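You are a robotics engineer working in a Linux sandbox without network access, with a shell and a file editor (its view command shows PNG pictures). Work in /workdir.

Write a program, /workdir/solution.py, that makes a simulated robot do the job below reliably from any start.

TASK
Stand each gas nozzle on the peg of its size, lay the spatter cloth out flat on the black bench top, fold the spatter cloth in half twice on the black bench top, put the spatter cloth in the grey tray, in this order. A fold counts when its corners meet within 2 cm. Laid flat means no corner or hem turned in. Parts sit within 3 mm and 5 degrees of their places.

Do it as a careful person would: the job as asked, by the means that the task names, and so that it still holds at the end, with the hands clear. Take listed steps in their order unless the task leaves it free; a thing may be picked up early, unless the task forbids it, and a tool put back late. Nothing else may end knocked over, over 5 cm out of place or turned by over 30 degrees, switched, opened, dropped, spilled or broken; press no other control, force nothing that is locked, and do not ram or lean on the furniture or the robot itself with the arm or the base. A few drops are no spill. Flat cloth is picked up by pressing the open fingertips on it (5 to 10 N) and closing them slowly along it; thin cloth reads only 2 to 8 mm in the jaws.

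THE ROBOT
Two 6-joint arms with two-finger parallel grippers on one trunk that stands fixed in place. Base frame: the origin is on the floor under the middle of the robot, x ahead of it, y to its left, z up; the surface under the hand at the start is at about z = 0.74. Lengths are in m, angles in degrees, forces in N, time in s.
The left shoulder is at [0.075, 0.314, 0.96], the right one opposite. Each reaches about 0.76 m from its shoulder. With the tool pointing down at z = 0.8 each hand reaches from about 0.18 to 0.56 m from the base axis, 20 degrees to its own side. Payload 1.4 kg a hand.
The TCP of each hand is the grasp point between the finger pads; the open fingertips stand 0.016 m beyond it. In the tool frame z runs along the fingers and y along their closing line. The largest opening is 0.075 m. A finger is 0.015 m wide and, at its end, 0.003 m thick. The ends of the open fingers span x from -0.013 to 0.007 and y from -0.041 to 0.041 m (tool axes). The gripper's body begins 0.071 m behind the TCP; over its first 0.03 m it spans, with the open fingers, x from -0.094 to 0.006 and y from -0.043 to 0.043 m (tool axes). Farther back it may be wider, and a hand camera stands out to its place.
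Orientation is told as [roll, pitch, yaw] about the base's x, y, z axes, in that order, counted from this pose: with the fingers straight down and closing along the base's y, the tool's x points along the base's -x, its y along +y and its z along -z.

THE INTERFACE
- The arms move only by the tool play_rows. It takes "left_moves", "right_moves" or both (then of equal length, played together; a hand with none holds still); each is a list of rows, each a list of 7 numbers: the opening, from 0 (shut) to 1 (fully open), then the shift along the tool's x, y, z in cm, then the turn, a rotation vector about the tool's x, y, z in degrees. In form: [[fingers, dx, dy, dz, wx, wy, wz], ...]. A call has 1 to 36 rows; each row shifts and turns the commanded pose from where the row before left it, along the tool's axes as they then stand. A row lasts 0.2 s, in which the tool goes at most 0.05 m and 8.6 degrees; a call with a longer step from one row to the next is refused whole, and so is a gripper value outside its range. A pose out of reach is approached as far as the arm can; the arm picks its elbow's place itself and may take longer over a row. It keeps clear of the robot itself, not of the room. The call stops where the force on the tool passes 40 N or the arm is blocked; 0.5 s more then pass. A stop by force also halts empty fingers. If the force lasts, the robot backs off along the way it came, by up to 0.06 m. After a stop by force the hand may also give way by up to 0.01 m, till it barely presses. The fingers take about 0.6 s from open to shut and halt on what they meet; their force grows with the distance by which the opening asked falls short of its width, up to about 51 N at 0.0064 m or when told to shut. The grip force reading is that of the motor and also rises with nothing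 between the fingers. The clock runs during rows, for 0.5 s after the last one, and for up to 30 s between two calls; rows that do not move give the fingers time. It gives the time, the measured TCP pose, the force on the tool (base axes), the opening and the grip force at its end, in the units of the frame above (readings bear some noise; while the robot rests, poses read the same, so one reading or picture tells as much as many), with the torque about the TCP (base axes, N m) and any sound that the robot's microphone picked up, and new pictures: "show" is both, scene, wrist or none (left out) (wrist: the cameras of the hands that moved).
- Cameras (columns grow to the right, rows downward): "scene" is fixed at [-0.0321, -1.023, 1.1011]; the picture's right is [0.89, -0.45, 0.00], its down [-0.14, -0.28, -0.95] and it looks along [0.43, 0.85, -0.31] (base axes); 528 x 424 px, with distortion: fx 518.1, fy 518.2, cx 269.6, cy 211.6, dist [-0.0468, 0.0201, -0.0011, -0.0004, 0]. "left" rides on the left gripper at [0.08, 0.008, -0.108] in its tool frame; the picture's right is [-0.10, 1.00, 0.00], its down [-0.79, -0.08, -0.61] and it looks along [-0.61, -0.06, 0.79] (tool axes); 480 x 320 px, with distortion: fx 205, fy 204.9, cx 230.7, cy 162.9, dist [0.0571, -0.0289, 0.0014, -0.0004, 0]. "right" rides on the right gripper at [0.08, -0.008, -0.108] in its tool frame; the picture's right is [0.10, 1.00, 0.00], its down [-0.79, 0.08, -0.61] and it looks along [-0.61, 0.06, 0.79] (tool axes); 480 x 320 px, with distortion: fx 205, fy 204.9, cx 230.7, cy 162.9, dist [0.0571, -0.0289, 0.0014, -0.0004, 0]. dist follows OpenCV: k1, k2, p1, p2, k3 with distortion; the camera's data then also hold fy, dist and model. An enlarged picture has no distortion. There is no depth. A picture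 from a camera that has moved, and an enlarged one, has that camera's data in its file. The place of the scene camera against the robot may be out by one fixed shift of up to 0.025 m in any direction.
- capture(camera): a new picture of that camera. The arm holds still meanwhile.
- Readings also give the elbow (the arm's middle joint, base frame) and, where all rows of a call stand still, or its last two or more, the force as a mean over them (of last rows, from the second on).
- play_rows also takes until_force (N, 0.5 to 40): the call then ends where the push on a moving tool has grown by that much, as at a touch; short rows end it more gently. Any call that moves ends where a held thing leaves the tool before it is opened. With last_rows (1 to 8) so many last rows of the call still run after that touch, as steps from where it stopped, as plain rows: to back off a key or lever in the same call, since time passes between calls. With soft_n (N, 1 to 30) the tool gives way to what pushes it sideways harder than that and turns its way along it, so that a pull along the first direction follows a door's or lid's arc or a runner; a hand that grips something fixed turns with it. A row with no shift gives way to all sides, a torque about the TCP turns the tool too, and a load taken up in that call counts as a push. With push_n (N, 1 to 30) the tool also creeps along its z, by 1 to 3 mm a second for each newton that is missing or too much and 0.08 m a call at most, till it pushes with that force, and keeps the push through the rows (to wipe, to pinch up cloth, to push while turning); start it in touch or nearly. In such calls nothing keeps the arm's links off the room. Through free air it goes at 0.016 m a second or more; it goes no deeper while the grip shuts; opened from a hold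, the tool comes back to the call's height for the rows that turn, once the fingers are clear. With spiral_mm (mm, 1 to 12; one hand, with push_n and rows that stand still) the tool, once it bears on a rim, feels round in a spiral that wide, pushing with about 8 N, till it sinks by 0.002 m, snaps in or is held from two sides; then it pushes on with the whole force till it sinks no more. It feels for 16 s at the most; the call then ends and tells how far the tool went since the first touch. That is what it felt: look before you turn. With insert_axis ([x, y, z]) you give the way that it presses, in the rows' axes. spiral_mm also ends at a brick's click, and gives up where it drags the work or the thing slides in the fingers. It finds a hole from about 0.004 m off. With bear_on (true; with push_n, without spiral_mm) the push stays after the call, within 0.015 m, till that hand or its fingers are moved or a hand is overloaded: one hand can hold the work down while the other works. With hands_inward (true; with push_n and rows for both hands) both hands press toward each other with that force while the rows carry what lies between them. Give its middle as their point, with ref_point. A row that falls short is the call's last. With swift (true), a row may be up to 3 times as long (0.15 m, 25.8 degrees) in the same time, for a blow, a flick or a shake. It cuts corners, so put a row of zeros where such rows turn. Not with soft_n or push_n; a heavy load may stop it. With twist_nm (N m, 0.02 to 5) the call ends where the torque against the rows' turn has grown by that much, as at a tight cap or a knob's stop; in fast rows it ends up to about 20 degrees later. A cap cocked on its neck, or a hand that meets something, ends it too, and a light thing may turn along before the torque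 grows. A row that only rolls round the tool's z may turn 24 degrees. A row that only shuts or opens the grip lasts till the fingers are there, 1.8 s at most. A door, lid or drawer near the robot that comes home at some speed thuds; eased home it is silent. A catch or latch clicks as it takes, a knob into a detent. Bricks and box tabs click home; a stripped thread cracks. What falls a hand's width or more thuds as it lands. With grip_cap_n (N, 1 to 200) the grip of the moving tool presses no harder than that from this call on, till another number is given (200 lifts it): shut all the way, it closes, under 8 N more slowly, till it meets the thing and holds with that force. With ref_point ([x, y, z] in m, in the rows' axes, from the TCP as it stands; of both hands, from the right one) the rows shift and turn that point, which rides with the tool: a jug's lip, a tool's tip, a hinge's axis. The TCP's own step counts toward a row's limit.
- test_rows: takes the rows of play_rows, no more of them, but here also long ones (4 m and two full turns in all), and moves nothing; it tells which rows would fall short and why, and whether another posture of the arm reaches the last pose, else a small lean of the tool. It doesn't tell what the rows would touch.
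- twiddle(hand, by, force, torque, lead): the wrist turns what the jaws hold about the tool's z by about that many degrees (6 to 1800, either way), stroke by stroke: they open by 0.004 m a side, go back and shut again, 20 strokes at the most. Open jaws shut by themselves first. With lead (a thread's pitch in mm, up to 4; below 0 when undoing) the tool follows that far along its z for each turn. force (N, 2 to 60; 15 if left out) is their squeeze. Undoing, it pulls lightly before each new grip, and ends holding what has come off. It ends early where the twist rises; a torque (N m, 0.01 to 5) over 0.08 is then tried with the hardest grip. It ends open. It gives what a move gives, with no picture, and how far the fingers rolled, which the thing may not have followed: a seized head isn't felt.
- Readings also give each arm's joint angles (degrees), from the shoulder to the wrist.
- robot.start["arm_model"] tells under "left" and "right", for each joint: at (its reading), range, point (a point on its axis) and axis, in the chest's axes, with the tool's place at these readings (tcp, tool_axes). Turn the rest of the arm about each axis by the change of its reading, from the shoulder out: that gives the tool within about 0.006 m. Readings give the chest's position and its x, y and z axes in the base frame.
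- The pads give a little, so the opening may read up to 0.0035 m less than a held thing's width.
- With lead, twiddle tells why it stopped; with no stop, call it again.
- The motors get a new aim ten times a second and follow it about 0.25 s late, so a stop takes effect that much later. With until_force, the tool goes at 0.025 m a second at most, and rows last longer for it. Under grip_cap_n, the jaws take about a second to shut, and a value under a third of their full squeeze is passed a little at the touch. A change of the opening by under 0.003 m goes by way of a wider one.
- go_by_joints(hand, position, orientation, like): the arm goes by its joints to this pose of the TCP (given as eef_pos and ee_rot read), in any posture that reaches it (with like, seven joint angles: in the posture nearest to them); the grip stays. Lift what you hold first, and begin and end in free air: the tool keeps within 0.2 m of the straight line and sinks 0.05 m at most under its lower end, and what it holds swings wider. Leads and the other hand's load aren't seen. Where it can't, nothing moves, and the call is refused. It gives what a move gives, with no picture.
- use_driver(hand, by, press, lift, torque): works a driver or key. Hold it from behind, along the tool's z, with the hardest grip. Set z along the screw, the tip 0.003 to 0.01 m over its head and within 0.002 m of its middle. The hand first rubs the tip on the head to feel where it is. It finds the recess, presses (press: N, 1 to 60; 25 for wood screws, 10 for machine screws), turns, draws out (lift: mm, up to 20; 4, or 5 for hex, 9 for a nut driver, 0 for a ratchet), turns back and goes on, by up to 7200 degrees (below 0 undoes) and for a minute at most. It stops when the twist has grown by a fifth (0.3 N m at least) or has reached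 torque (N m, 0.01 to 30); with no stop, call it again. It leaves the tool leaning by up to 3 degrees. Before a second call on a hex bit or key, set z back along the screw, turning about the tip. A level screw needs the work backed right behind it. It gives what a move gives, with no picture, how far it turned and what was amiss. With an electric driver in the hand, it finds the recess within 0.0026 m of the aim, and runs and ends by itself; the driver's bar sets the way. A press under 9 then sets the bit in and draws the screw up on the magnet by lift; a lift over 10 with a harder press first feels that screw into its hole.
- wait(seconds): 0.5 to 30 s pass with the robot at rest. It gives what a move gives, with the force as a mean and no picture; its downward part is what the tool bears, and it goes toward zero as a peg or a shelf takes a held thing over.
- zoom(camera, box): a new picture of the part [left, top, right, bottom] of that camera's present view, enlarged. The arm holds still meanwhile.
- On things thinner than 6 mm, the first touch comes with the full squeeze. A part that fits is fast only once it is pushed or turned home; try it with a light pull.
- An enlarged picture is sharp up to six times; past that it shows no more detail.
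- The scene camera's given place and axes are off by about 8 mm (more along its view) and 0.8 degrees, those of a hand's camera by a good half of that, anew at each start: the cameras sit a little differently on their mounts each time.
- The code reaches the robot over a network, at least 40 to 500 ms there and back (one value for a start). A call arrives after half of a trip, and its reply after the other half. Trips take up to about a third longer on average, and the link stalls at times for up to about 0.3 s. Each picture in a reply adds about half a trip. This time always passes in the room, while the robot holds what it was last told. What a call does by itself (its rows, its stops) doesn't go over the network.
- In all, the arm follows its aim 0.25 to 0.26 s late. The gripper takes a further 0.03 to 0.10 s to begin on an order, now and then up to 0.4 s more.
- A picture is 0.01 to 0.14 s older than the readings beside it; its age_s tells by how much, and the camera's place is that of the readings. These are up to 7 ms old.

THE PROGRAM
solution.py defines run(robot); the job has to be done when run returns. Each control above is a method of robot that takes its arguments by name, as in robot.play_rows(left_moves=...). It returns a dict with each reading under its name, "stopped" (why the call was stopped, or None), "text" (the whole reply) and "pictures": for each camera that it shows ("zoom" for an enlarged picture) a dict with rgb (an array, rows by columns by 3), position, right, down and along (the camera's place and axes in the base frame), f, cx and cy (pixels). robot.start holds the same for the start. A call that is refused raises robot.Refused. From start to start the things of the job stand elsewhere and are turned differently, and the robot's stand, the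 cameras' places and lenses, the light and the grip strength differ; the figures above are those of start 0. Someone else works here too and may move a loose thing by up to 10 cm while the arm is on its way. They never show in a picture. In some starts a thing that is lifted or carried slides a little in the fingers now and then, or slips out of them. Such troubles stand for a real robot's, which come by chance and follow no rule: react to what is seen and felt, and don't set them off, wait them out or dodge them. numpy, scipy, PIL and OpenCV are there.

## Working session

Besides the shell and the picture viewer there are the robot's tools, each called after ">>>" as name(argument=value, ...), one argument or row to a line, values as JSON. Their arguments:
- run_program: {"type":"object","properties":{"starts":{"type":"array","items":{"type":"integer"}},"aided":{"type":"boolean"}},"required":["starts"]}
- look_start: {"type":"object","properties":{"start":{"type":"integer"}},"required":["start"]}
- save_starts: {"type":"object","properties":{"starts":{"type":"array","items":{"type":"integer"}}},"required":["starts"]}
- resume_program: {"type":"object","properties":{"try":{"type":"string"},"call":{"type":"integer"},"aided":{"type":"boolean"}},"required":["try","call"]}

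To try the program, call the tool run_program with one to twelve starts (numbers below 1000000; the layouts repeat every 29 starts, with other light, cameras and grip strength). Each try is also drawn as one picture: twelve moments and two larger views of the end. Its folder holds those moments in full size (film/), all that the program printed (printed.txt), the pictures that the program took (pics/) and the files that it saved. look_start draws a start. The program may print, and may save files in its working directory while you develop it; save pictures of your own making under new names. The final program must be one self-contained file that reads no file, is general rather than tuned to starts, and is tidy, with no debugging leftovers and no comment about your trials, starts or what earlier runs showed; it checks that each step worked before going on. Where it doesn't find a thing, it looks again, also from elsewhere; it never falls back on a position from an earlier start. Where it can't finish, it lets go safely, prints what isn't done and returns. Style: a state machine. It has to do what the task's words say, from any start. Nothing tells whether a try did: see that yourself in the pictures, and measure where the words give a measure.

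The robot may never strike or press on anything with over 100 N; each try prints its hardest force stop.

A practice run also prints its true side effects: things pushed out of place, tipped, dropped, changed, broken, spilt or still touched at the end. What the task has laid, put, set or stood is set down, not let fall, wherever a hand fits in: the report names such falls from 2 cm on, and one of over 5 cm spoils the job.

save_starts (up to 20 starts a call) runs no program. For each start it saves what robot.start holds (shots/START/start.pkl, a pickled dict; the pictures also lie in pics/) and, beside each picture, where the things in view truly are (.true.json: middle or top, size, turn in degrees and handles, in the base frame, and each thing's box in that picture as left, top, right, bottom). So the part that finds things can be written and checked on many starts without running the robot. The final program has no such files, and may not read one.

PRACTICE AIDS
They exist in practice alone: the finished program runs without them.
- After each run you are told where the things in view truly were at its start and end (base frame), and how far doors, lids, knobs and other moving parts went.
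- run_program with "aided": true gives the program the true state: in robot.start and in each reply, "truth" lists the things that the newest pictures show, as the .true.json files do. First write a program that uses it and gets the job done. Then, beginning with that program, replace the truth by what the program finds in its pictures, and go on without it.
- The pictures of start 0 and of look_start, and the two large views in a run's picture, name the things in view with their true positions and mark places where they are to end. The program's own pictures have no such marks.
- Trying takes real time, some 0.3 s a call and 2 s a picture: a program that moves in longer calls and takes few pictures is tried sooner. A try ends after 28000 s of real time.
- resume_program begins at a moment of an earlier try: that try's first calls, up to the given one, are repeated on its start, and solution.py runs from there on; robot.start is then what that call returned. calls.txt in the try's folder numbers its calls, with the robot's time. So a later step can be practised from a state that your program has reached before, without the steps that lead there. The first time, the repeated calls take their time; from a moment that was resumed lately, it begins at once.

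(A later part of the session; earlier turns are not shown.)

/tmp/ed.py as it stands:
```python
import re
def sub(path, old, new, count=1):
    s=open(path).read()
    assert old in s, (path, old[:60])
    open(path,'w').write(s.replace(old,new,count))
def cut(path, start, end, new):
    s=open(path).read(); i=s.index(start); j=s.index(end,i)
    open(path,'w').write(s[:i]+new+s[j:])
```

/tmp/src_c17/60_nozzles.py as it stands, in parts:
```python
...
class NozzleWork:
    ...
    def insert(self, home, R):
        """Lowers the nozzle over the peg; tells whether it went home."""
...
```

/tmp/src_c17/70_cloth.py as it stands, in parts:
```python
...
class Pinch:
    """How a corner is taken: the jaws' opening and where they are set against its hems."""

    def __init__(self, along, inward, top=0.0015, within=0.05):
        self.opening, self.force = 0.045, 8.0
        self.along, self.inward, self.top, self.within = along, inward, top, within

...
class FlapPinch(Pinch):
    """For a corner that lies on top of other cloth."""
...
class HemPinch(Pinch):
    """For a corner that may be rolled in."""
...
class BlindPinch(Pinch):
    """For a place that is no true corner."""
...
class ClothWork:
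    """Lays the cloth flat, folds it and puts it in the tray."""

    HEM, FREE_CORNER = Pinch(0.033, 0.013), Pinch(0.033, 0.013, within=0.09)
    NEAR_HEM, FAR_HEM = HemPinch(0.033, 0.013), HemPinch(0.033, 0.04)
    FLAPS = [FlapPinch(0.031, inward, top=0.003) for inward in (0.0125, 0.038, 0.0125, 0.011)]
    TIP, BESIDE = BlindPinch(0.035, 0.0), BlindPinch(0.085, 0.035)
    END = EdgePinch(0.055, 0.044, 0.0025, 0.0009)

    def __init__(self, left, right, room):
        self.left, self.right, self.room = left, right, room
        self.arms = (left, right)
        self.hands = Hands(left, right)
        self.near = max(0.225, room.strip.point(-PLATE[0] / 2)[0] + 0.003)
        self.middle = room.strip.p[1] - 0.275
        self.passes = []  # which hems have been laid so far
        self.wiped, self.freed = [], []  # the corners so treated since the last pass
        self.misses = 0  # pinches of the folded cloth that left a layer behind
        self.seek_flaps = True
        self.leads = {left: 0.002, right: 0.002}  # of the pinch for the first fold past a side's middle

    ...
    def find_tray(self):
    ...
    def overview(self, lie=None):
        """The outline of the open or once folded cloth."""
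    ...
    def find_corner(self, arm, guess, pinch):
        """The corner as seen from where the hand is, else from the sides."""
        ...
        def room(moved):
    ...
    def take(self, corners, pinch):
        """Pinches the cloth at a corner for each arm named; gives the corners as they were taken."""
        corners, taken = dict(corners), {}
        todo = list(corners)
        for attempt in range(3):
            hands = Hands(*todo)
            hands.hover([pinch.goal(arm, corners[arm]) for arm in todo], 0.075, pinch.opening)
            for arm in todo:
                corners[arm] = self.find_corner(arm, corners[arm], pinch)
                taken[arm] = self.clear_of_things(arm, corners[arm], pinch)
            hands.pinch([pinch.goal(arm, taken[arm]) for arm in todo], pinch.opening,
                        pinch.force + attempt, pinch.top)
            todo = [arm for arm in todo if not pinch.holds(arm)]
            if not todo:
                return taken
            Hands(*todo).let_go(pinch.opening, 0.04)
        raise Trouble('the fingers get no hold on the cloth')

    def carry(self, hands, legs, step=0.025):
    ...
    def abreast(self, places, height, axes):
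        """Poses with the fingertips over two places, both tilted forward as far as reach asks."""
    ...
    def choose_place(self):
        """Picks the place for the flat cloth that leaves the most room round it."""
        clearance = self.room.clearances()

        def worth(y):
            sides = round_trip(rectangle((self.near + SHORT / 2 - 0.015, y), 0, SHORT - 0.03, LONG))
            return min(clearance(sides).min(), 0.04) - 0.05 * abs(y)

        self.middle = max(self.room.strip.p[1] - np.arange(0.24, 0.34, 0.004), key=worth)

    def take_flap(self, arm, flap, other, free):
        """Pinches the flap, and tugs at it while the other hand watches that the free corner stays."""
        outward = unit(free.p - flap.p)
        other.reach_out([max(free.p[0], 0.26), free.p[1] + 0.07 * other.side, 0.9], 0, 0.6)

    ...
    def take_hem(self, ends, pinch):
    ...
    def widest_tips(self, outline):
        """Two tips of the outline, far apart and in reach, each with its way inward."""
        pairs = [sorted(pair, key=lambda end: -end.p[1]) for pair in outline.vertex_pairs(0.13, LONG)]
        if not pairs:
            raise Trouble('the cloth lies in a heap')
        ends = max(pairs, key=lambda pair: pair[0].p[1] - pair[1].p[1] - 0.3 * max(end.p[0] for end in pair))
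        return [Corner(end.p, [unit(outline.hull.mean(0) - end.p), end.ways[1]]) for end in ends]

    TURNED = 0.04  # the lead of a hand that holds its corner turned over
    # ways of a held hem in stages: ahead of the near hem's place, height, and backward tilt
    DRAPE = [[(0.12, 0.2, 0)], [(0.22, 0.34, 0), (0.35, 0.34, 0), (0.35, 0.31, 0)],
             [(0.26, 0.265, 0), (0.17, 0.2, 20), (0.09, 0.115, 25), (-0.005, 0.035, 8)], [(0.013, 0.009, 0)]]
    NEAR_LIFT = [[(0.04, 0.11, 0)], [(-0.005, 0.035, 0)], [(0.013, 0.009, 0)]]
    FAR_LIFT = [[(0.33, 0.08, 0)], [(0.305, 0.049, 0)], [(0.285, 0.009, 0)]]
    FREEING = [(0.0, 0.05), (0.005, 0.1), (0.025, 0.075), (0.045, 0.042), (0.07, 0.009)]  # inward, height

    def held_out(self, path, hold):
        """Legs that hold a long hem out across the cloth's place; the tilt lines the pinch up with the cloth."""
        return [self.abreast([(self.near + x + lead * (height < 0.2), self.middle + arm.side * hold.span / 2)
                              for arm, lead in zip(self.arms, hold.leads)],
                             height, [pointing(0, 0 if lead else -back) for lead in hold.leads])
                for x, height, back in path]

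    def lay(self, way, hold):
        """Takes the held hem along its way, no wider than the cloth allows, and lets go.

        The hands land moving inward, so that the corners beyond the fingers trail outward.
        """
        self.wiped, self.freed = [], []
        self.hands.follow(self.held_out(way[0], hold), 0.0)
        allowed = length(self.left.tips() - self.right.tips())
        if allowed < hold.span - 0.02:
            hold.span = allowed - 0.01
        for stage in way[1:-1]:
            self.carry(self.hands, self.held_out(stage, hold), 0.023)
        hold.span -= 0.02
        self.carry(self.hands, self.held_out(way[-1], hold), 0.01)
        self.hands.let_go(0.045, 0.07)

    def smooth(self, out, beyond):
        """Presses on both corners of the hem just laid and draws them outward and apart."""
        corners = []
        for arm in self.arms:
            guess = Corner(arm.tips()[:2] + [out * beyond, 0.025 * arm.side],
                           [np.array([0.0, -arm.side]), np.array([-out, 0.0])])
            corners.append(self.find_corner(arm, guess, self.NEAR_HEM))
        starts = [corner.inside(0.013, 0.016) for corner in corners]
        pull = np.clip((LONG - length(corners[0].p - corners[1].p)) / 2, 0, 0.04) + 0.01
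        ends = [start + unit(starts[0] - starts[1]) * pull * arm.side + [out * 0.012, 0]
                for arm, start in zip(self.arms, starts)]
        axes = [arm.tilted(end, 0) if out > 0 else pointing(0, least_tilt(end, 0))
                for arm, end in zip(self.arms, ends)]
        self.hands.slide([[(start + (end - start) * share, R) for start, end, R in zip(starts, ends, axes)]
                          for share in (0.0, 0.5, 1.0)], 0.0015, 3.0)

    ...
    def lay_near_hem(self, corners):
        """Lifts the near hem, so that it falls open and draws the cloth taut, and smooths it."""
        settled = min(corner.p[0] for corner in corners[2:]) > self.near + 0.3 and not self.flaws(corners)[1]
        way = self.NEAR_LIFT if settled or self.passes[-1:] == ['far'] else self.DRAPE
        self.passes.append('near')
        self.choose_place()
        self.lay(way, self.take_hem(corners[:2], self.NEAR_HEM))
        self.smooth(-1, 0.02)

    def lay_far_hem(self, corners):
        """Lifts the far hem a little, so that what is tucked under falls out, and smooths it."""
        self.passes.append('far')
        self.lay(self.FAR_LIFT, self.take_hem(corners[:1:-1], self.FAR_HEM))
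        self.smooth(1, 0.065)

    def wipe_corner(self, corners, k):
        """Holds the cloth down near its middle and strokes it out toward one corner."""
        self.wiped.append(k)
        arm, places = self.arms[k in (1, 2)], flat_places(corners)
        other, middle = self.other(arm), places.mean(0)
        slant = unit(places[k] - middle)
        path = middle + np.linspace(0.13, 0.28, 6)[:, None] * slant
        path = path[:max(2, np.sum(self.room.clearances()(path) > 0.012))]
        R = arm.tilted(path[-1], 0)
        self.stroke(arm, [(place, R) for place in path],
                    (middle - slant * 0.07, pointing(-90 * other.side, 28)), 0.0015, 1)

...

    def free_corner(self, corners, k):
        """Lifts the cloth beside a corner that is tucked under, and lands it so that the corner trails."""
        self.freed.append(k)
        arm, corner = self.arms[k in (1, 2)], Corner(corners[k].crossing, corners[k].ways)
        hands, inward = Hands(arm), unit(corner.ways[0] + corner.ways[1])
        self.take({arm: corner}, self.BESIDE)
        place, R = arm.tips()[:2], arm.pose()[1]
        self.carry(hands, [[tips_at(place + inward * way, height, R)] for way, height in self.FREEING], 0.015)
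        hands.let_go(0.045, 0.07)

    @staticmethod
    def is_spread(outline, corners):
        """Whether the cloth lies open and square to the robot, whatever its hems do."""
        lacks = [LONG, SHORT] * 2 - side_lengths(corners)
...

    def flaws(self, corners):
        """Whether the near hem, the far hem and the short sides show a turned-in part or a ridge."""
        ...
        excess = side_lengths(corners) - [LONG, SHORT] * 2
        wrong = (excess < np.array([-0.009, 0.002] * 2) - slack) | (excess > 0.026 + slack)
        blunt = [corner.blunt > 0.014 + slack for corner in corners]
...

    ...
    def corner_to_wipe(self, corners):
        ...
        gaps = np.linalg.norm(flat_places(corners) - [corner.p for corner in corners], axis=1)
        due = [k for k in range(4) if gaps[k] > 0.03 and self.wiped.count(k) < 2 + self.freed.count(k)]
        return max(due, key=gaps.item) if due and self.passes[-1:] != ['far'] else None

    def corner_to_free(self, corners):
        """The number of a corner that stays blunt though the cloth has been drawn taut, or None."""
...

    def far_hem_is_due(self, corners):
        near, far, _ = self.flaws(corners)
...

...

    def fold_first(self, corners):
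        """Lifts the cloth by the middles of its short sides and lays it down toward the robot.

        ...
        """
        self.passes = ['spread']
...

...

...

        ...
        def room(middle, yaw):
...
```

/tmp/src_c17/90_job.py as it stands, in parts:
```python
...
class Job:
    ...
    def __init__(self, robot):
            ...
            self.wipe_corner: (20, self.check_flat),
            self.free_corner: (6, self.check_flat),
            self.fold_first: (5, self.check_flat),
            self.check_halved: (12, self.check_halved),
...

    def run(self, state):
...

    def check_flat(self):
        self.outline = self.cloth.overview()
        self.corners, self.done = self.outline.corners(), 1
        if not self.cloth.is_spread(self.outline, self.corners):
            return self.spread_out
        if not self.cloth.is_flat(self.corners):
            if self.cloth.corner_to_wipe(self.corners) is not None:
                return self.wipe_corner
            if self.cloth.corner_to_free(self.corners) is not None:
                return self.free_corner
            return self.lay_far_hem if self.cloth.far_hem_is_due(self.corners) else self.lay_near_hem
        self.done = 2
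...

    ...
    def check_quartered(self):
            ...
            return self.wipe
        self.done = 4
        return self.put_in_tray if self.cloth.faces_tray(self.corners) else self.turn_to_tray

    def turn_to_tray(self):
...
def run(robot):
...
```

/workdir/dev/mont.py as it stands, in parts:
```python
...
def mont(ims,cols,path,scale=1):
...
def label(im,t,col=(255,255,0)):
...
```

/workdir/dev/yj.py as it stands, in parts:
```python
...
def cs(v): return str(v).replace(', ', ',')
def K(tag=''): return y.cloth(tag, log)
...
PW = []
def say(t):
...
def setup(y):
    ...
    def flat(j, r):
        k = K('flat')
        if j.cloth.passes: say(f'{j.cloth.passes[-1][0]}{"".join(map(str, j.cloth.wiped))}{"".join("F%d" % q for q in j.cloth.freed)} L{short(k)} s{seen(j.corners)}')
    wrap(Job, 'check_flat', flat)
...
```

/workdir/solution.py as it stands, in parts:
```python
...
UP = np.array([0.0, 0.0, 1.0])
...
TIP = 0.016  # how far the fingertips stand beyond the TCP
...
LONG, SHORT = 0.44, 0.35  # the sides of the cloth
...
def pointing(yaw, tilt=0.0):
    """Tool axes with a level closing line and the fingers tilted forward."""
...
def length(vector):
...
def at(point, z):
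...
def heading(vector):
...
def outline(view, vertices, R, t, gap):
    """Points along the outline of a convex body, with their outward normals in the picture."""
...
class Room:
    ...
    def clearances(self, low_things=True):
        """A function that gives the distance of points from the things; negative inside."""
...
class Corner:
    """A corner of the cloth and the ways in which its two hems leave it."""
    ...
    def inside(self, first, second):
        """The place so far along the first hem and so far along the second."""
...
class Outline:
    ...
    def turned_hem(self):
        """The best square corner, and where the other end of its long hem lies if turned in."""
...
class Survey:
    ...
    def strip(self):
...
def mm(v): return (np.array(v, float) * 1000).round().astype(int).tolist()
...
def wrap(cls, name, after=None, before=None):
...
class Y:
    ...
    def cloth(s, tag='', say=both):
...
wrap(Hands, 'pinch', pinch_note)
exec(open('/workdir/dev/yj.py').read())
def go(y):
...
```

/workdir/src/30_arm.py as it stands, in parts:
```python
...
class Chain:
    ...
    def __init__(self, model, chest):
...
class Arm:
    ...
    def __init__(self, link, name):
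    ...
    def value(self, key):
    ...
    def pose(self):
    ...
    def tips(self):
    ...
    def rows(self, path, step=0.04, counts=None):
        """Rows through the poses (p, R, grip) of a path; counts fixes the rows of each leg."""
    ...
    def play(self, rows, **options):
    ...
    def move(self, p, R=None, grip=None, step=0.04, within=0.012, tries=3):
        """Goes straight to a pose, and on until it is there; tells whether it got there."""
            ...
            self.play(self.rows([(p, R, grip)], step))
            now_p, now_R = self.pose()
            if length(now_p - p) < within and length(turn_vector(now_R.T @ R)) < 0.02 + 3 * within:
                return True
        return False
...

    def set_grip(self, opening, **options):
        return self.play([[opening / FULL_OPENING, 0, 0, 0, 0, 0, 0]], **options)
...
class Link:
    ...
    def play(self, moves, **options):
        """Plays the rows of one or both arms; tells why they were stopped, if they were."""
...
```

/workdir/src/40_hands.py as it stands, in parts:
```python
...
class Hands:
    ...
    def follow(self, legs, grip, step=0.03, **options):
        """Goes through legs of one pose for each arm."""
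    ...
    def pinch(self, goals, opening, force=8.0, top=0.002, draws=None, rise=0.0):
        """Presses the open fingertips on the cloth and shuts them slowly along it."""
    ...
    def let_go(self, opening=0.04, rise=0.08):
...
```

```bash
cd /workdir; python - <<'EOF'
exec(open('/tmp/ed.py').read())
A,H,C,J='src/30_arm.py','src/40_hands.py','src/70_cloth.py','src/90_job.py'
cut(A,'''        now_p, now_R = self.pose()
        path = []
''','''    def set_grip''','''        for way_up in (at, raised):
            self.play(self.rows(self.path_to(p, R, grip, height, way_up), 0.045))
            if length(self.pose()[0] - p) < 0.05:
                break
        return length(self.pose()[0] - p) < 0.012 or self.move(p, R, grip, tries=2)

    def path_to(self, p, R, grip, height, way_up):
        now_p, now_R = self.pose()
        path = []
        if now_p[2] < height - 0.015:
            path.append((way_up(now_p, height), now_R, self.grip))
        if now_p[0] < 0.27 and abs(now_p[1]) < 0.3 and length((p - now_p)[:2]) > 0.1:
            path.append(([0.29, now_p[1], max(height, now_p[2])], now_R, self.grip))
        start_yaw, end_yaw = (heading(np.cross(axes[:, 1], UP)) for axes in (now_R, R))
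        if abs(start_yaw - end_yaw) > 120:
            middle = at((now_p + p) / 2, max(height, (now_p[2] + p[2]) / 2))
            path.append((middle, pointing((start_yaw + end_yaw) / 2, 10), grip))
        if p[2] < height - 0.015:
            path.append((at(p, height), R, grip))
        return path + [(p, R, grip)]

''')
# lay / smooth
cut(C,'''    def lay(self, way, hold):''','''        starts = [corner.inside(0.013''','''    def lay(self, way, hold):
        """Takes the held hem along its way, no wider than the cloth allows; gives where it lets go.

        The hands land moving inward, so that the corners beyond the fingers trail outward.
        """
        self.wiped = []
        self.hands.follow(self.held_out(way[0], hold), 0.0)
        allowed = length(self.left.tips() - self.right.tips())
        if allowed < hold.span - 0.02:
            hold.span = allowed - 0.01
        for stage in way[1:-1]:
            self.carry(self.hands, self.held_out(stage, hold), 0.023)
        hold.span -= 0.02
        self.carry(self.hands, self.held_out(way[-1], hold), 0.01)
        places = [arm.tips()[:2] for arm in self.arms]
        self.hands.let_go(0.045, 0.07)
        return places

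    def smooth(self, places, out, beyond):
        """Presses on both corners of the hem just laid and draws them outward and apart."""
        corners = []
        for arm, place in zip(self.arms, places):
            guess = Corner(place + [out * beyond, 0.025 * arm.side],
                           [np.array([0.0, -arm.side]), np.array([-out, 0.0])])
            corners.append(self.find_corner(arm, guess, self.NEAR_HEM))
''')
sub(C,'''        self.lay(way, self.take_hem(corners[:2], self.NEAR_HEM))
        self.smooth(-1, 0.02)''','''        self.smooth(self.lay(way, self.take_hem(corners[:2], self.NEAR_HEM)), -1, 0.02)''')
sub(C,'''        self.lay(self.FAR_LIFT, self.take_hem(corners[:1:-1], self.FAR_HEM))
        self.smooth(1, 0.065)''','''        self.smooth(self.lay(self.FAR_LIFT, self.take_hem(corners[:1:-1], self.FAR_HEM)), 1, 0.065)''')
sub(C,'''self.near + 0.3 and not self.flaws(corners)[1]''','''self.near + 0.27 and not self.flaws(corners)[1]''')
sub(C,'''        self.wiped, self.freed = [], []  # the corners so treated since the last pass''','''        self.depth = SHORT  # how far the bench is free ahead of the near hem's place
        self.wiped = []  # the corners so treated since the last pass''')
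cut(C,'''    def free_corner(self''','''    @staticmethod
    def is_spread''','')
cut(C,'''    def corner_to_free(self''','''    def far_hem_is_due''','')
sub(C,'''    FREEING = [(0.0, 0.05), (0.005, 0.1), (0.025, 0.075), (0.045, 0.042), (0.07, 0.009)]  # inward, height
''','')
sub(C,'''    TIP, BESIDE = BlindPinch(0.035, 0.0), BlindPinch(0.085, 0.035)''','''    TIP = BlindPinch(0.035, 0.0)''')
sub(C,'''gaps[k] > 0.03 and self.wiped.count(k) < 2 + self.freed.count(k)]''','''gaps[k] > 0.045 and k not in self.wiped]''')
sub(C,'''np.array([-0.009, 0.002] * 2)''','''np.array([-0.011, -0.007] * 2)''')
sub(C,'''        path = path[:max(2, np.sum(self.room.clearances()(path) > 0.012))]''','''        free = (self.room.clearances()(path) > 0.012) & (path[:, 0] > self.near - 0.02)
        path = path[:max(2, free.sum())]''')
sub(C,'TURNED = 0.04 ','TURNED = 0.055 ')
sub(C,'''HEM, FREE_CORNER = Pinch(0.033, 0.013), Pinch(0.033, 0.013, within=0.09)''','''HEM, FREE_CORNER = Pinch(0.033, 0.013), HemPinch(0.033, 0.013, within=0.06)''')
sub(C,'''        self.middle = max(self.room.strip.p[1] - np.arange(0.24, 0.34, 0.004), key=worth)
''','''        self.middle = max(self.room.strip.p[1] - np.arange(0.24, 0.34, 0.004), key=worth)
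        clearance = self.room.clearances(low_things=False)
        hem = np.array([self.near, self.middle]) + np.linspace([0, -LONG / 2], [0, LONG / 2], 30)
        self.depth = max([depth for depth in np.arange(0.3, 0.351, 0.005)
                          if clearance(hem + [depth, 0]).min() > 0.02], default=0.3)
''')
sub(C,'''        return [self.abreast([(self.near + x + lead * (height < 0.2), self.middle + arm.side * hold.span / 2)
''','''        return [self.abreast([(self.near + x * self.depth / SHORT + lead * (height < 0.2),
                               self.middle + arm.side * hold.span / 2)
''')
sub(J,'''            self.free_corner: (6, self.check_flat),
''','')
sub(J,'''            if self.cloth.corner_to_free(self.corners) is not None:
                return self.free_corner
''','')
cut(J,'''    def free_corner(self''','''    def fold_first''','')
sub('dev/yj.py','''{"".join("F%d" % q for q in j.cloth.freed)}''','')
# pinch forces
sub(C,'''    def __init__(self, along, inward, top=0.0015, within=0.05):
        self.opening, self.force = 0.045, 8.0
''','''    def __init__(self, along, inward, top=0.0015, within=0.05, force=8.0):
        self.opening, self.force = 0.045, force
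''')
EOF
cat > dev/y28.py <<'EOF'
exec(open('/workdir/dev/yj.py').read())
def go(y):
    J = setup(y); J.find_tray(); w = J.cloth
    w.FLAPS = [FlapPinch(0.031, 0.0125, top=0.003, force=4.5)]
    o = w.overview(); w.choose_place(); free, flap = o.turned_hem(); S = [K()]
    d = lambda: cs(mm(np.linalg.norm((S[-1] - S[-2])[:, :2], axis=1)))
    def p(h, r, *a, **k): S.append(K()); say('p ' + d())
    wrap(Hands, 'pinch', p)
    wrap(Hands, 'press', lambda h, *a: PW.append('F%.1f' % h.arms[0].value('ft_force')[2]))
    def c(*a): S.append(K()); say('tug ' + d())
    wrap(ClothWork, 'carry', c)
    w.take_flap(y.L, Corner(flap.p, flap.ways[::-1]), y.R, free)
    say(f'depth {w.depth:.3f}')
EOF
dev/y.sh dev/y28.py; python dev/lint.py solution.py
```

```text
attr read 2767
name setup 2769
attr L 2778
name K 2771
name cs 2772
attr L 2745
name K 2773
name K 2776
attr L 2743
attr L 2743
name PW 2775
attr L 2746
attr L 2746
global setup go
global K go
global say go
global cs lambda
global K p
global say p
global PW lambda
global K c
global say c
```

>>> run_program(
  starts=[21,0,10,26,17,5,13,1],
  aided=true,
)

```text
start 21: the program ran to its end; ended at 41 s after 27 calls; force stops 0; side effects: spatter cloth is still touched; picture: runs/087_start21/film.png
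truly, at the start (base frame, m): ten millimetre gas nozzle middle [0.378, 0.471, 0.756], turned 170.0 degrees; thirteen millimetre gas nozzle middle [0.285, 0.463, 0.758], turned 46.0 degrees; sixteen millimetre gas nozzle middle [0.468, 0.596, 0.759], turned -119.0 degrees; nineteen millimetre gas nozzle middle [0.408, 0.623, 0.761], turned 20.0 degrees; twenty-two millimetre gas nozzle middle [0.387, 0.542, 0.762], turned 0.0 degrees; twenty-five millimetre gas nozzle middle [0.571, 0.507, 0.763], turned -29.0 degrees; spatter cloth middle [0.515, 0.141, 0.745], its own corners [[0.477, 0.116, 0.744], [0.351, -0.058, 0.741], [0.393, 0.073, 0.742], [0.729, 0.32, 0.752]], 52% lying open; black bench top top [0.6, 0.12, 0.74], turned -90.0 degrees; grey tray top [0.555, -0.311, 0.744], turned -92.0 degrees
truly, at the end (base frame, m): ten millimetre gas nozzle middle [0.378, 0.471, 0.756], turned 170.0 degrees; thirteen millimetre gas nozzle middle [0.285, 0.463, 0.758], turned 46.0 degrees; sixteen millimetre gas nozzle middle [0.468, 0.596, 0.759], turned -119.0 degrees; nineteen millimetre gas nozzle middle [0.408, 0.623, 0.761], turned 20.0 degrees; twenty-two millimetre gas nozzle middle [0.387, 0.542, 0.762], turned 0.0 degrees; twenty-five millimetre gas nozzle middle [0.571, 0.507, 0.763], turned -29.0 degrees; spatter cloth middle [0.515, 0.14, 0.748], its own corners [[0.516, 0.155, 0.782], [0.351, -0.057, 0.741], [0.393, 0.075, 0.742], [0.724, 0.309, 0.745]], 51% lying open; black bench top top [0.6, 0.12, 0.74], turned -90.0 degrees; grey tray top [0.555, -0.311, 0.744], turned -92.0 degrees; grey tray middle [0.555, -0.311, 0.757], turned -92.0 degrees; nozzle leaflet middle [0.823, 0.435, 0.873], turned -93.0 degrees
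#23 p [14,1,2,12] F2.9 2.1
#26 tug [41,0,0,0]
#27 depth 0.350
real 68

start 0: the program ran to its end; ended at 47 s after 29 calls; force stops 0; side effects: spatter cloth is still touched; picture: runs/087_start0/film.png
truly, at the start (base frame, m): ten millimetre gas nozzle middle [0.366, 0.531, 0.756], turned -15.0 degrees; thirteen millimetre gas nozzle middle [0.625, 0.392, 0.758], turned -105.0 degrees; sixteen millimetre gas nozzle middle [0.457, 0.342, 0.759], turned 96.0 degrees; nineteen millimetre gas nozzle middle [0.601, 0.487, 0.761], turned 48.0 degrees; twenty-two millimetre gas nozzle middle [0.561, 0.374, 0.762], turned -52.0 degrees; twenty-five millimetre gas nozzle middle [0.343, 0.399, 0.763], turned 165.0 degrees; spatter cloth middle [0.518, -0.065, 0.745], its own corners [[0.482, -0.095, 0.744], [0.379, -0.282, 0.741], [0.405, -0.151, 0.742], [0.694, 0.148, 0.765]], 52% lying open; black bench top top [0.6, -0.03, 0.74], turned -90.0 degrees; grey tray top [0.452, -0.446, 0.744], turned -95.0 degrees; wide bush middle [0.445, 0.79, 0.757], turned -90.0 degrees; grey tray middle [0.452, -0.446, 0.757], turned -95.0 degrees; corner boss middle [0.5, 0.79, 0.757], turned -90.0 degrees; wide bush middle [0.445, 0.84, 0.757], turned -90.0 degrees
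truly, at the end (base frame, m): ten millimetre gas nozzle middle [0.366, 0.531, 0.756], turned -15.0 degrees; thirteen millimetre gas nozzle middle [0.625, 0.392, 0.758], turned -105.0 degrees; sixteen millimetre gas nozzle middle [0.457, 0.342, 0.759], turned 96.0 degrees; nineteen millimetre gas nozzle middle [0.601, 0.487, 0.761], turned 48.0 degrees; twenty-two millimetre gas nozzle middle [0.561, 0.374, 0.762], turned -52.0 degrees; twenty-five millimetre gas nozzle middle [0.343, 0.399, 0.763], turned 165.0 degrees; spatter cloth middle [0.52, -0.068, 0.747], its own corners [[0.521, -0.064, 0.77], [0.379, -0.281, 0.741], [0.407, -0.151, 0.742], [0.687, 0.149, 0.762]], 51% lying open; black bench top top [0.6, -0.03, 0.74], turned -90.0 degrees; grey tray top [0.452, -0.446, 0.744], turned -95.0 degrees; grey tray middle [0.452, -0.446, 0.757], turned -95.0 degrees; nozzle leaflet middle [0.81, 0.259, 0.873], turned -83.0 degrees
#25 p [20,1,2,5] F3.7 2.4
#28 tug [31,0,1,4]
#29 depth 0.350
real 70

start 10: the program ran to its end; ended at 39 s after 25 calls; force stops 0; side effects: spatter cloth is still touched; picture: runs/087_start10/film.png
truly, at the start (base frame, m): ten millimetre gas nozzle middle [0.449, 0.48, 0.756], turned 47.0 degrees; thirteen millimetre gas nozzle middle [0.584, 0.433, 0.758], turned 77.0 degrees; sixteen millimetre gas nozzle middle [0.323, 0.357, 0.759], turned -120.0 degrees; nineteen millimetre gas nozzle middle [0.382, 0.352, 0.761], turned 14.0 degrees; twenty-two millimetre gas nozzle middle [0.637, 0.454, 0.762], turned 86.0 degrees; twenty-five millimetre gas nozzle middle [0.469, 0.361, 0.763], turned 137.0 degrees; spatter cloth middle [0.44, -0.046, 0.745], its own corners [[0.4, -0.069, 0.744], [0.267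, -0.236, 0.741], [0.315, -0.112, 0.742], [0.649, 0.135, 0.765]], 52% lying open; black bench top top [0.6, -0.03, 0.74], turned -90.0 degrees; grey tray top [0.508, -0.455, 0.744], turned -92.0 degrees
truly, at the end (base frame, m): ten millimetre gas nozzle middle [0.449, 0.48, 0.756], turned 47.0 degrees; thirteen millimetre gas nozzle middle [0.584, 0.433, 0.758], turned 77.0 degrees; sixteen millimetre gas nozzle middle [0.323, 0.357, 0.759], turned -120.0 degrees; nineteen millimetre gas nozzle middle [0.382, 0.352, 0.761], turned 14.0 degrees; twenty-two millimetre gas nozzle middle [0.637, 0.454, 0.762], turned 86.0 degrees; twenty-five millimetre gas nozzle middle [0.469, 0.361, 0.763], turned 137.0 degrees; spatter cloth middle [0.439, -0.045, 0.747], its own corners [[0.438, -0.029, 0.762], [0.267, -0.234, 0.741], [0.315, -0.109, 0.742], [0.641, 0.134, 0.764]], 51% lying open; black bench top top [0.6, -0.03, 0.74], turned -90.0 degrees; grey tray top [0.508, -0.455, 0.744], turned -92.0 degrees; grey tray middle [0.508, -0.455, 0.757], turned -92.0 degrees
#21 p [17,2,4,10] F5.6 2.3
#24 tug [38,0,1,3]
#25 depth 0.350
real 54

start 26: the program ran to its end; ended at 55 s after 28 calls; force stops 0; side effects: spatter cloth is still touched; picture: runs/087_start26/film.png
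truly, at the start (base frame, m): ten millimetre gas nozzle middle [0.401, 0.4, 0.756], turned -73.0 degrees; thirteen millimetre gas nozzle middle [0.32, 0.406, 0.758], turned 57.0 degrees; sixteen millimetre gas nozzle middle [0.377, 0.469, 0.759], turned 83.0 degrees; nineteen millimetre gas nozzle middle [0.273, 0.432, 0.761], turned -87.0 degrees; twenty-two millimetre gas nozzle middle [0.229, 0.371, 0.762], turned 40.0 degrees; twenty-five millimetre gas nozzle middle [0.28, 0.31, 0.763], turned -149.0 degrees; spatter cloth middle [0.391, -0.102, 0.745], its own corners [[0.352, -0.128, 0.744], [0.232, -0.305, 0.741], [0.271, -0.177, 0.742], [0.587, 0.092, 0.765]], 51% lying open; black bench top top [0.5, -0.08, 0.74], turned -90.0 degrees; grey tray top [0.376, -0.462, 0.744], turned -82.0 degrees; nozzle leaflet middle [0.695, 0.247, 0.873], turned -91.0 degrees
truly, at the end (base frame, m): ten millimetre gas nozzle middle [0.401, 0.4, 0.756], turned -73.0 degrees; thirteen millimetre gas nozzle middle [0.32, 0.406, 0.758], turned 57.0 degrees; sixteen millimetre gas nozzle middle [0.377, 0.469, 0.759], turned 83.0 degrees; nineteen millimetre gas nozzle middle [0.273, 0.432, 0.761], turned -87.0 degrees; twenty-two millimetre gas nozzle middle [0.229, 0.371, 0.762], turned 40.0 degrees; twenty-five millimetre gas nozzle middle [0.28, 0.31, 0.763], turned -149.0 degrees; spatter cloth middle [0.39, -0.102, 0.746], its own corners [[0.388, -0.088, 0.763], [0.233, -0.304, 0.741], [0.271, -0.176, 0.742], [0.582, 0.09, 0.763]], 51% lying open; black bench top top [0.5, -0.08, 0.74], turned -90.0 degrees; grey tray top [0.376, -0.462, 0.744], turned -82.0 degrees; grey tray middle [0.376, -0.462, 0.757], turned -82.0 degrees; nozzle leaflet middle [0.695,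 0.247, 0.873], turned -91.0 degrees
#24 p [18,1,1,6] F4.3 2.5
#27 tug [35,0,0,1]
#28 depth 0.350
real 94

start 17: the program ran to its end; ended at 38 s after 22 calls; force stops 0; side effects: spatter cloth is still touched; picture: runs/087_start17/film.png
truly, at the start (base frame, m): ten millimetre gas nozzle middle [0.581, 0.482, 0.756], turned 22.0 degrees; thirteen millimetre gas nozzle middle [0.456, 0.399, 0.758], turned -76.0 degrees; sixteen millimetre gas nozzle middle [0.408, 0.298, 0.759], turned 171.0 degrees; nineteen millimetre gas nozzle middle [0.53, 0.393, 0.761], turned 13.0 degrees; twenty-two millimetre gas nozzle middle [0.595, 0.36, 0.762], turned 129.0 degrees; twenty-five millimetre gas nozzle middle [0.286, 0.37, 0.763], turned 22.0 degrees; spatter cloth middle [0.406, -0.053, 0.745], its own corners [[0.367, -0.079, 0.744], [0.246, -0.255, 0.741], [0.285, -0.128, 0.742], [0.602, 0.142, 0.765]], 52% lying open; black bench top top [0.55, -0.08, 0.74], turned -90.0 degrees; grey tray top [0.437, -0.46, 0.744], turned -85.0 degrees; wide bush middle [0.395, 0.74, 0.757], turned -90.0 degrees; corner boss middle [0.45, 0.74, 0.757], turned -90.0 degrees; wide bush middle [0.395, 0.79, 0.757], turned -90.0 degrees; slotted top plate middle [0.32, 0.835, 0.766], turned -90.0 degrees; corner boss middle [0.5, 0.74, 0.757], turned -90.0 degrees; corner boss middle [0.45, 0.79, 0.757], turned -90.0 degrees; grey tray middle [0.437, -0.46, 0.757], turned -85.0 degrees
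truly, at the end (base frame, m): ten millimetre gas nozzle middle [0.581, 0.482, 0.756], turned 22.0 degrees; thirteen millimetre gas nozzle middle [0.456, 0.399, 0.758], turned -76.0 degrees; sixteen millimetre gas nozzle middle [0.408, 0.298, 0.759], turned 171.0 degrees; nineteen millimetre gas nozzle middle [0.53, 0.393, 0.761], turned 13.0 degrees; twenty-two millimetre gas nozzle middle [0.595, 0.36, 0.762], turned 129.0 degrees; twenty-five millimetre gas nozzle middle [0.286, 0.37, 0.763], turned 22.0 degrees; spatter cloth middle [0.405, -0.054, 0.747], its own corners [[0.401, -0.037, 0.762], [0.246, -0.253, 0.741], [0.286, -0.124, 0.742], [0.595, 0.135, 0.764]], 51% lying open; black bench top top [0.55, -0.08, 0.74], turned -90.0 degrees; grey tray top [0.437, -0.46, 0.744], turned -85.0 degrees; grey tray middle [0.437, -0.46, 0.757], turned -85.0 degrees; nozzle leaflet middle [0.762, 0.131, 0.873], turned -93.0 degrees
#18 p [16,2,4,11] F4.2 1.9
#21 tug [39,0,0,2]
#22 depth 0.350
real 62

start 5: the program ran to its end; ended at 27 s after 22 calls; force stops 0; side effects: spatter cloth is still touched; picture: runs/087_start5/film.png
truly, at the start (base frame, m): ten millimetre gas nozzle middle [0.416, 0.41, 0.756], turned 133.0 degrees; thirteen millimetre gas nozzle middle [0.365, 0.492, 0.758], turned -154.0 degrees; sixteen millimetre gas nozzle middle [0.306, 0.417, 0.759], turned -116.0 degrees; nineteen millimetre gas nozzle middle [0.567, 0.499, 0.761], turned -131.0 degrees; twenty-two millimetre gas nozzle middle [0.473, 0.343, 0.762], turned -62.0 degrees; twenty-five millimetre gas nozzle middle [0.604, 0.345, 0.763], turned -87.0 degrees; spatter cloth middle [0.462, -0.047, 0.745], its own corners [[0.424, -0.073, 0.744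], [0.306, -0.252, 0.741], [0.343, -0.124, 0.742], [0.654, 0.153, 0.765]], 52% lying open; black bench top top [0.6, -0.03, 0.74], turned -90.0 degrees; grey tray top [0.469, -0.455, 0.744], turned -95.0 degrees; wide bush middle [0.445, 0.79, 0.757], turned -90.0 degrees; corner boss middle [0.5, 0.79, 0.757], turned -90.0 degrees
truly, at the end (base frame, m): ten millimetre gas nozzle middle [0.416, 0.41, 0.756], turned 133.0 degrees; thirteen millimetre gas nozzle middle [0.365, 0.492, 0.758], turned -154.0 degrees; sixteen millimetre gas nozzle middle [0.306, 0.417, 0.759], turned -116.0 degrees; nineteen millimetre gas nozzle middle [0.567, 0.499, 0.761], turned -131.0 degrees; twenty-two millimetre gas nozzle middle [0.473, 0.343, 0.762], turned -62.0 degrees; twenty-five millimetre gas nozzle middle [0.604, 0.345, 0.763], turned -87.0 degrees; spatter cloth middle [0.459, -0.048, 0.746], its own corners [[0.454, -0.039, 0.765], [0.306, -0.25, 0.741], [0.343, -0.121, 0.742], [0.643, 0.148, 0.763]], 51% lying open; black bench top top [0.6, -0.03, 0.74], turned -90.0 degrees; grey tray top [0.469, -0.455, 0.744], turned -95.0 degrees; grey tray middle [0.469, -0.455, 0.757], turned -95.0 degrees; nozzle leaflet middle [0.792, 0.284, 0.873], turned -81.0 degrees
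#18 p [15,3,4,14] F5.2 1.9
#21 tug [30,1,1,2]
#22 depth 0.350
real 46

start 13: the program ran to its end; ended at 32 s after 26 calls; force stops 0; side effects: spatter cloth is still touched; picture: runs/087_start13/film.png
truly, at the start (base frame, m): ten millimetre gas nozzle middle [0.314, 0.54, 0.756], turned 133.0 degrees; thirteen millimetre gas nozzle middle [0.326, 0.598, 0.758], turned 101.0 degrees; sixteen millimetre gas nozzle middle [0.33, 0.645, 0.759], turned 124.0 degrees; nineteen millimetre gas nozzle middle [0.566, 0.495, 0.761], turned 91.0 degrees; twenty-two millimetre gas nozzle middle [0.439, 0.523, 0.762], turned 78.0 degrees; twenty-five millimetre gas nozzle middle [0.404, 0.636, 0.763], turned 177.0 degrees; spatter cloth middle [0.496, 0.102, 0.745], its own corners [[0.457, 0.078, 0.744], [0.33, -0.095, 0.741], [0.372, 0.031, 0.742], [0.706, 0.284, 0.76]], 52% lying open; black bench top top [0.6, 0.12, 0.74], turned -90.0 degrees; grey tray top [0.465, -0.275, 0.744], turned -101.0 degrees; grey tray middle [0.465, -0.275, 0.757], turned -101.0 degrees
truly, at the end (base frame, m): thirteen millimetre gas nozzle middle [0.326, 0.598, 0.758], turned 101.0 degrees; sixteen millimetre gas nozzle middle [0.33, 0.645, 0.759], turned 124.0 degrees; nineteen millimetre gas nozzle middle [0.566, 0.495, 0.761], turned 91.0 degrees; twenty-five millimetre gas nozzle middle [0.404, 0.636, 0.763], turned 177.0 degrees; spatter cloth middle [0.496, 0.103, 0.748], its own corners [[0.5, 0.115, 0.778], [0.33, -0.093, 0.741], [0.373, 0.036, 0.742], [0.708, 0.284, 0.752]], 52% lying open; black bench top top [0.6, 0.12, 0.74], turned -90.0 degrees; grey tray top [0.465, -0.275, 0.744], turned -101.0 degrees; grey tray middle [0.465,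 -0.275, 0.757], turned -101.0 degrees; nozzle leaflet middle [0.777, 0.453, 0.873], turned -87.0 degrees
#22 p [18,3,6,1] F5.9 2.0
#25 tug [39,1,1,2]
#26 depth 0.350
real 52

start 1: the program ran to its end; ended at 45 s after 23 calls; force stops 0; side effects: spatter cloth is still touched; picture: runs/087_start1/film.png
truly, at the start (base frame, m): ten millimetre gas nozzle middle [0.388, 0.447, 0.756], turned -37.0 degrees; thirteen millimetre gas nozzle middle [0.467, 0.362, 0.758], turned -84.0 degrees; sixteen millimetre gas nozzle middle [0.412, 0.398, 0.759], turned -49.0 degrees; nineteen millimetre gas nozzle middle [0.491, 0.42, 0.761], turned -2.0 degrees; twenty-two millimetre gas nozzle middle [0.573, 0.395, 0.762], turned 152.0 degrees; twenty-five millimetre gas nozzle middle [0.499, 0.472, 0.763], turned 113.0 degrees; spatter cloth middle [0.43, 0.041, 0.745], its own corners [[0.397, 0.009, 0.744], [0.306, -0.185, 0.741], [0.324, -0.053, 0.742], [0.591, 0.266, 0.765]], 51% lying open; black bench top top [0.55, 0.02, 0.74], turned -90.0 degrees; grey tray top [0.436, -0.385, 0.744], turned -109.0 degrees
truly, at the end (base frame, m): ten millimetre gas nozzle middle [0.388, 0.447, 0.756], turned -37.0 degrees; thirteen millimetre gas nozzle middle [0.467, 0.362, 0.758], turned -84.0 degrees; sixteen millimetre gas nozzle middle [0.412, 0.398, 0.759], turned -49.0 degrees; nineteen millimetre gas nozzle middle [0.491, 0.42, 0.761], turned -2.0 degrees; twenty-two millimetre gas nozzle middle [0.573, 0.395, 0.762], turned 152.0 degrees; twenty-five millimetre gas nozzle middle [0.499, 0.472, 0.763], turned 113.0 degrees; spatter cloth middle [0.429, 0.039, 0.747], its own corners [[0.419, 0.055, 0.767], [0.307, -0.185, 0.741],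 [0.324, -0.052, 0.742], [0.585, 0.257, 0.765]], 51% lying open; black bench top top [0.55, 0.02, 0.74], turned -90.0 degrees; grey tray top [0.436, -0.385, 0.744], turned -109.0 degrees; grey tray middle [0.436, -0.385, 0.757], turned -109.0 degrees; nozzle leaflet middle [0.73, 0.261, 0.873], turned -90.0 degrees
#19 p [15,1,2,11] F3.9 2.2
#22 tug [36,0,1,1]
#23 depth 0.350
real 72
```

```bash
cd /workdir; python - <<'EOF'
import sys,cv2,glob
sys.path.insert(0,'dev')
from mont import mont,label
ims=[]
for f in sorted(glob.glob('runs/086_start13/film/*'))[:4]:
    im=cv2.imread(f)[...,::-1]; ims.append(label(im.copy(),f[-12:]))
print([i.shape for i in ims])
mont(ims,4,'view/b.png',0.9)
EOF
python dev/pk.py a 3 1.1 '086_start13=#8,45' '086_start21=#8'
```

```text
[(400, 640, 3), (400, 640, 3), (400, 640, 3), (400, 640, 3)]
```

View /workdir/view/a.png

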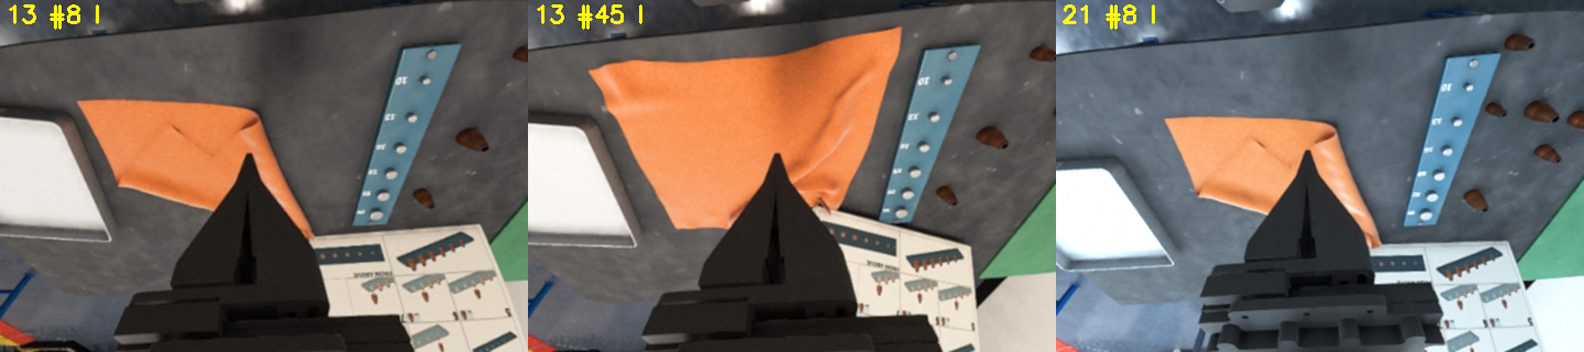

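View /workdir/view/b.png

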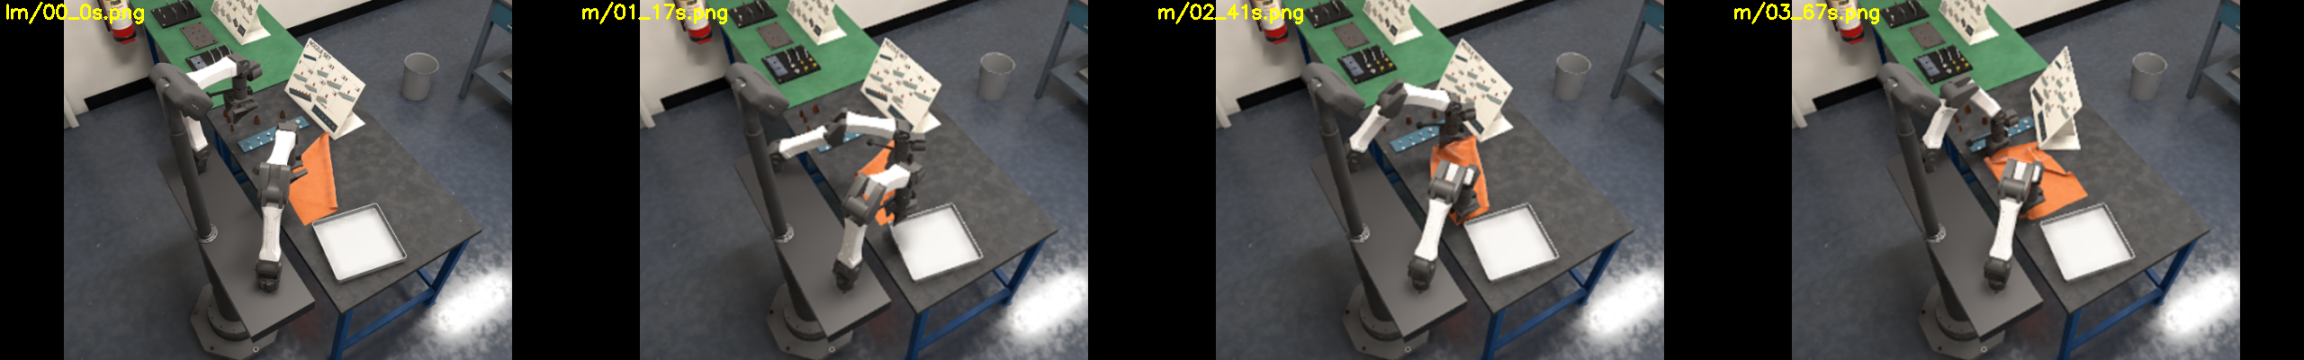

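```bash
cd /workdir; python - <<'EOF'
exec(open('/tmp/ed.py').read())
A,H,C,J='src/30_arm.py','src/40_hands.py','src/70_cloth.py','src/90_job.py'
sub(C,'''FLAPS = [FlapPinch(0.031, inward, top=0.003) for inward in (0.0125, 0.038, 0.0125, 0.011)]''',
'''FLAPS = [FlapPinch(0.031, inward, top=0.003, force=force)
             for inward, force in ((0.0125, 4.5), (0.01, 3.5), (0.0125, 3.5))]''')
sub(C,'''pinch.force + attempt, pinch.top)''','''pinch.force + 1.5 * attempt, pinch.top)''')
sub(C,'''    DRAPE = [[(0.12, 0.2, 0)], [(0.22, 0.34, 0), (0.35, 0.34, 0), (0.35, 0.31, 0)],
''','''    DRAPE = [[(0.04, 0.1, 0)], [(0.12, 0.2, 0), (0.22, 0.34, 0), (0.35, 0.34, 0), (0.35, 0.31, 0)],
''')
sub(J,'''        self.corners, self.done = self.outline.corners(), 1
''','''        self.corners, self.done = self.outline.corners(), 1
        if len(self.cloth.passes) % 3 == 1:
            self.cloth.find_tray()
''')
sub(J,'''        self.done = 4
        return self.put_in_tray''','''        self.done = 4
        self.cloth.find_tray()
        return self.put_in_tray''')
EOF
cat dev/y25.py; cat > dev/y29.py <<'EOF'
exec(open('/workdir/dev/yj.py').read())
def go(y):
    J = setup(y)
    J.done = 1; J.rules[J.spread_out] = (3, J.check_flat); J.rules[J.check_flat] = (9, J.check_flat)
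    J.rules[J.fold_first] = (2, J.check_flat); J.rules[J.unfold] = (1, J.check_flat); J.rules[J.wipe] = (3, J.check_quartered)
    J.run(J.find_tray)
EOF
dev/y.sh dev/y29.py; python dev/lint.py solution.py | head -5
```

```text
exec(open('/workdir/dev/yj.py').read())
NOZ = (2, 4, 7, 12)
def nozzles(y):
    wrap(Job, 'free_hands', before=lambda j: log(f'#{y.spy.n} FREE', traceback.format_exc()))
    wrap(NozzleWork, 'seat', before=lambda w, n, *a: log(f'#{y.spy.n} SEAT', n.size))
    wrap(NozzleWork, 'stand_up', before=lambda w, n: both(f'#{y.spy.n} STAND_UP', n.size))
    def saved(j, r):
        pickle.dump((y.L.offsets, y.L.shift, y.R.offsets, y.R.shift, j.nozzles.strip.pose), open('cal.pkl', 'wb'))
    wrap(Job, 'survey', saved)
    def find_tray(j): y.link.picture('scene'); y.L.look_at(j.nozzles.strip.point(0, .03), .3, 70)
    Job.find_tray = find_tray
    J = Job(y.spy); y.L, y.R, y.link = J.left, J.right, J.left.link
    J.run(J.survey)
    both(f'#{y.spy.n} done', J.done, [(t['tilt'], mm(t['foot_top_z'][0] - .74)) for k, t in y.spy.truth.items() if 'gas nozzle' in k])
def go(y):
    if y.k in NOZ: return nozzles(y)
    J = setup(y)
    J.done = 1; J.rules[J.spread_out] = (3, J.check_flat); J.rules[J.lay_near_hem] = (5, J.check_flat); J.rules[J.lay_far_hem] = (2, J.check_flat)
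    J.rules[J.unfold] = (0, J.check_flat); J.rules[J.wipe] = (2, J.check_quartered); J.rules[J.fold_first] = (2, J.check_flat)
    J.run(J.find_tray)
attr read 2771
name setup 2773
attr L 2749
attr L 2747
attr L 2747
```

```bash
cd /workdir; python - <<'EOF'
exec(open('/tmp/ed.py').read())
J='src/90_job.py'
sub(J,'''        if len(self.cloth.passes) % 3 == 1:
            self.cloth.find_tray()
''','')
sub(J,'''    def check_flat(self):
''','''    def check_flat(self):
        if len(self.cloth.passes) % 3 == 1:
            self.cloth.find_tray()
''')
EOF
dev/y.sh dev/y29.py; python dev/lint.py solution.py | head -3
```

```text
attr read 2771
name setup 2773
attr L 2749
```

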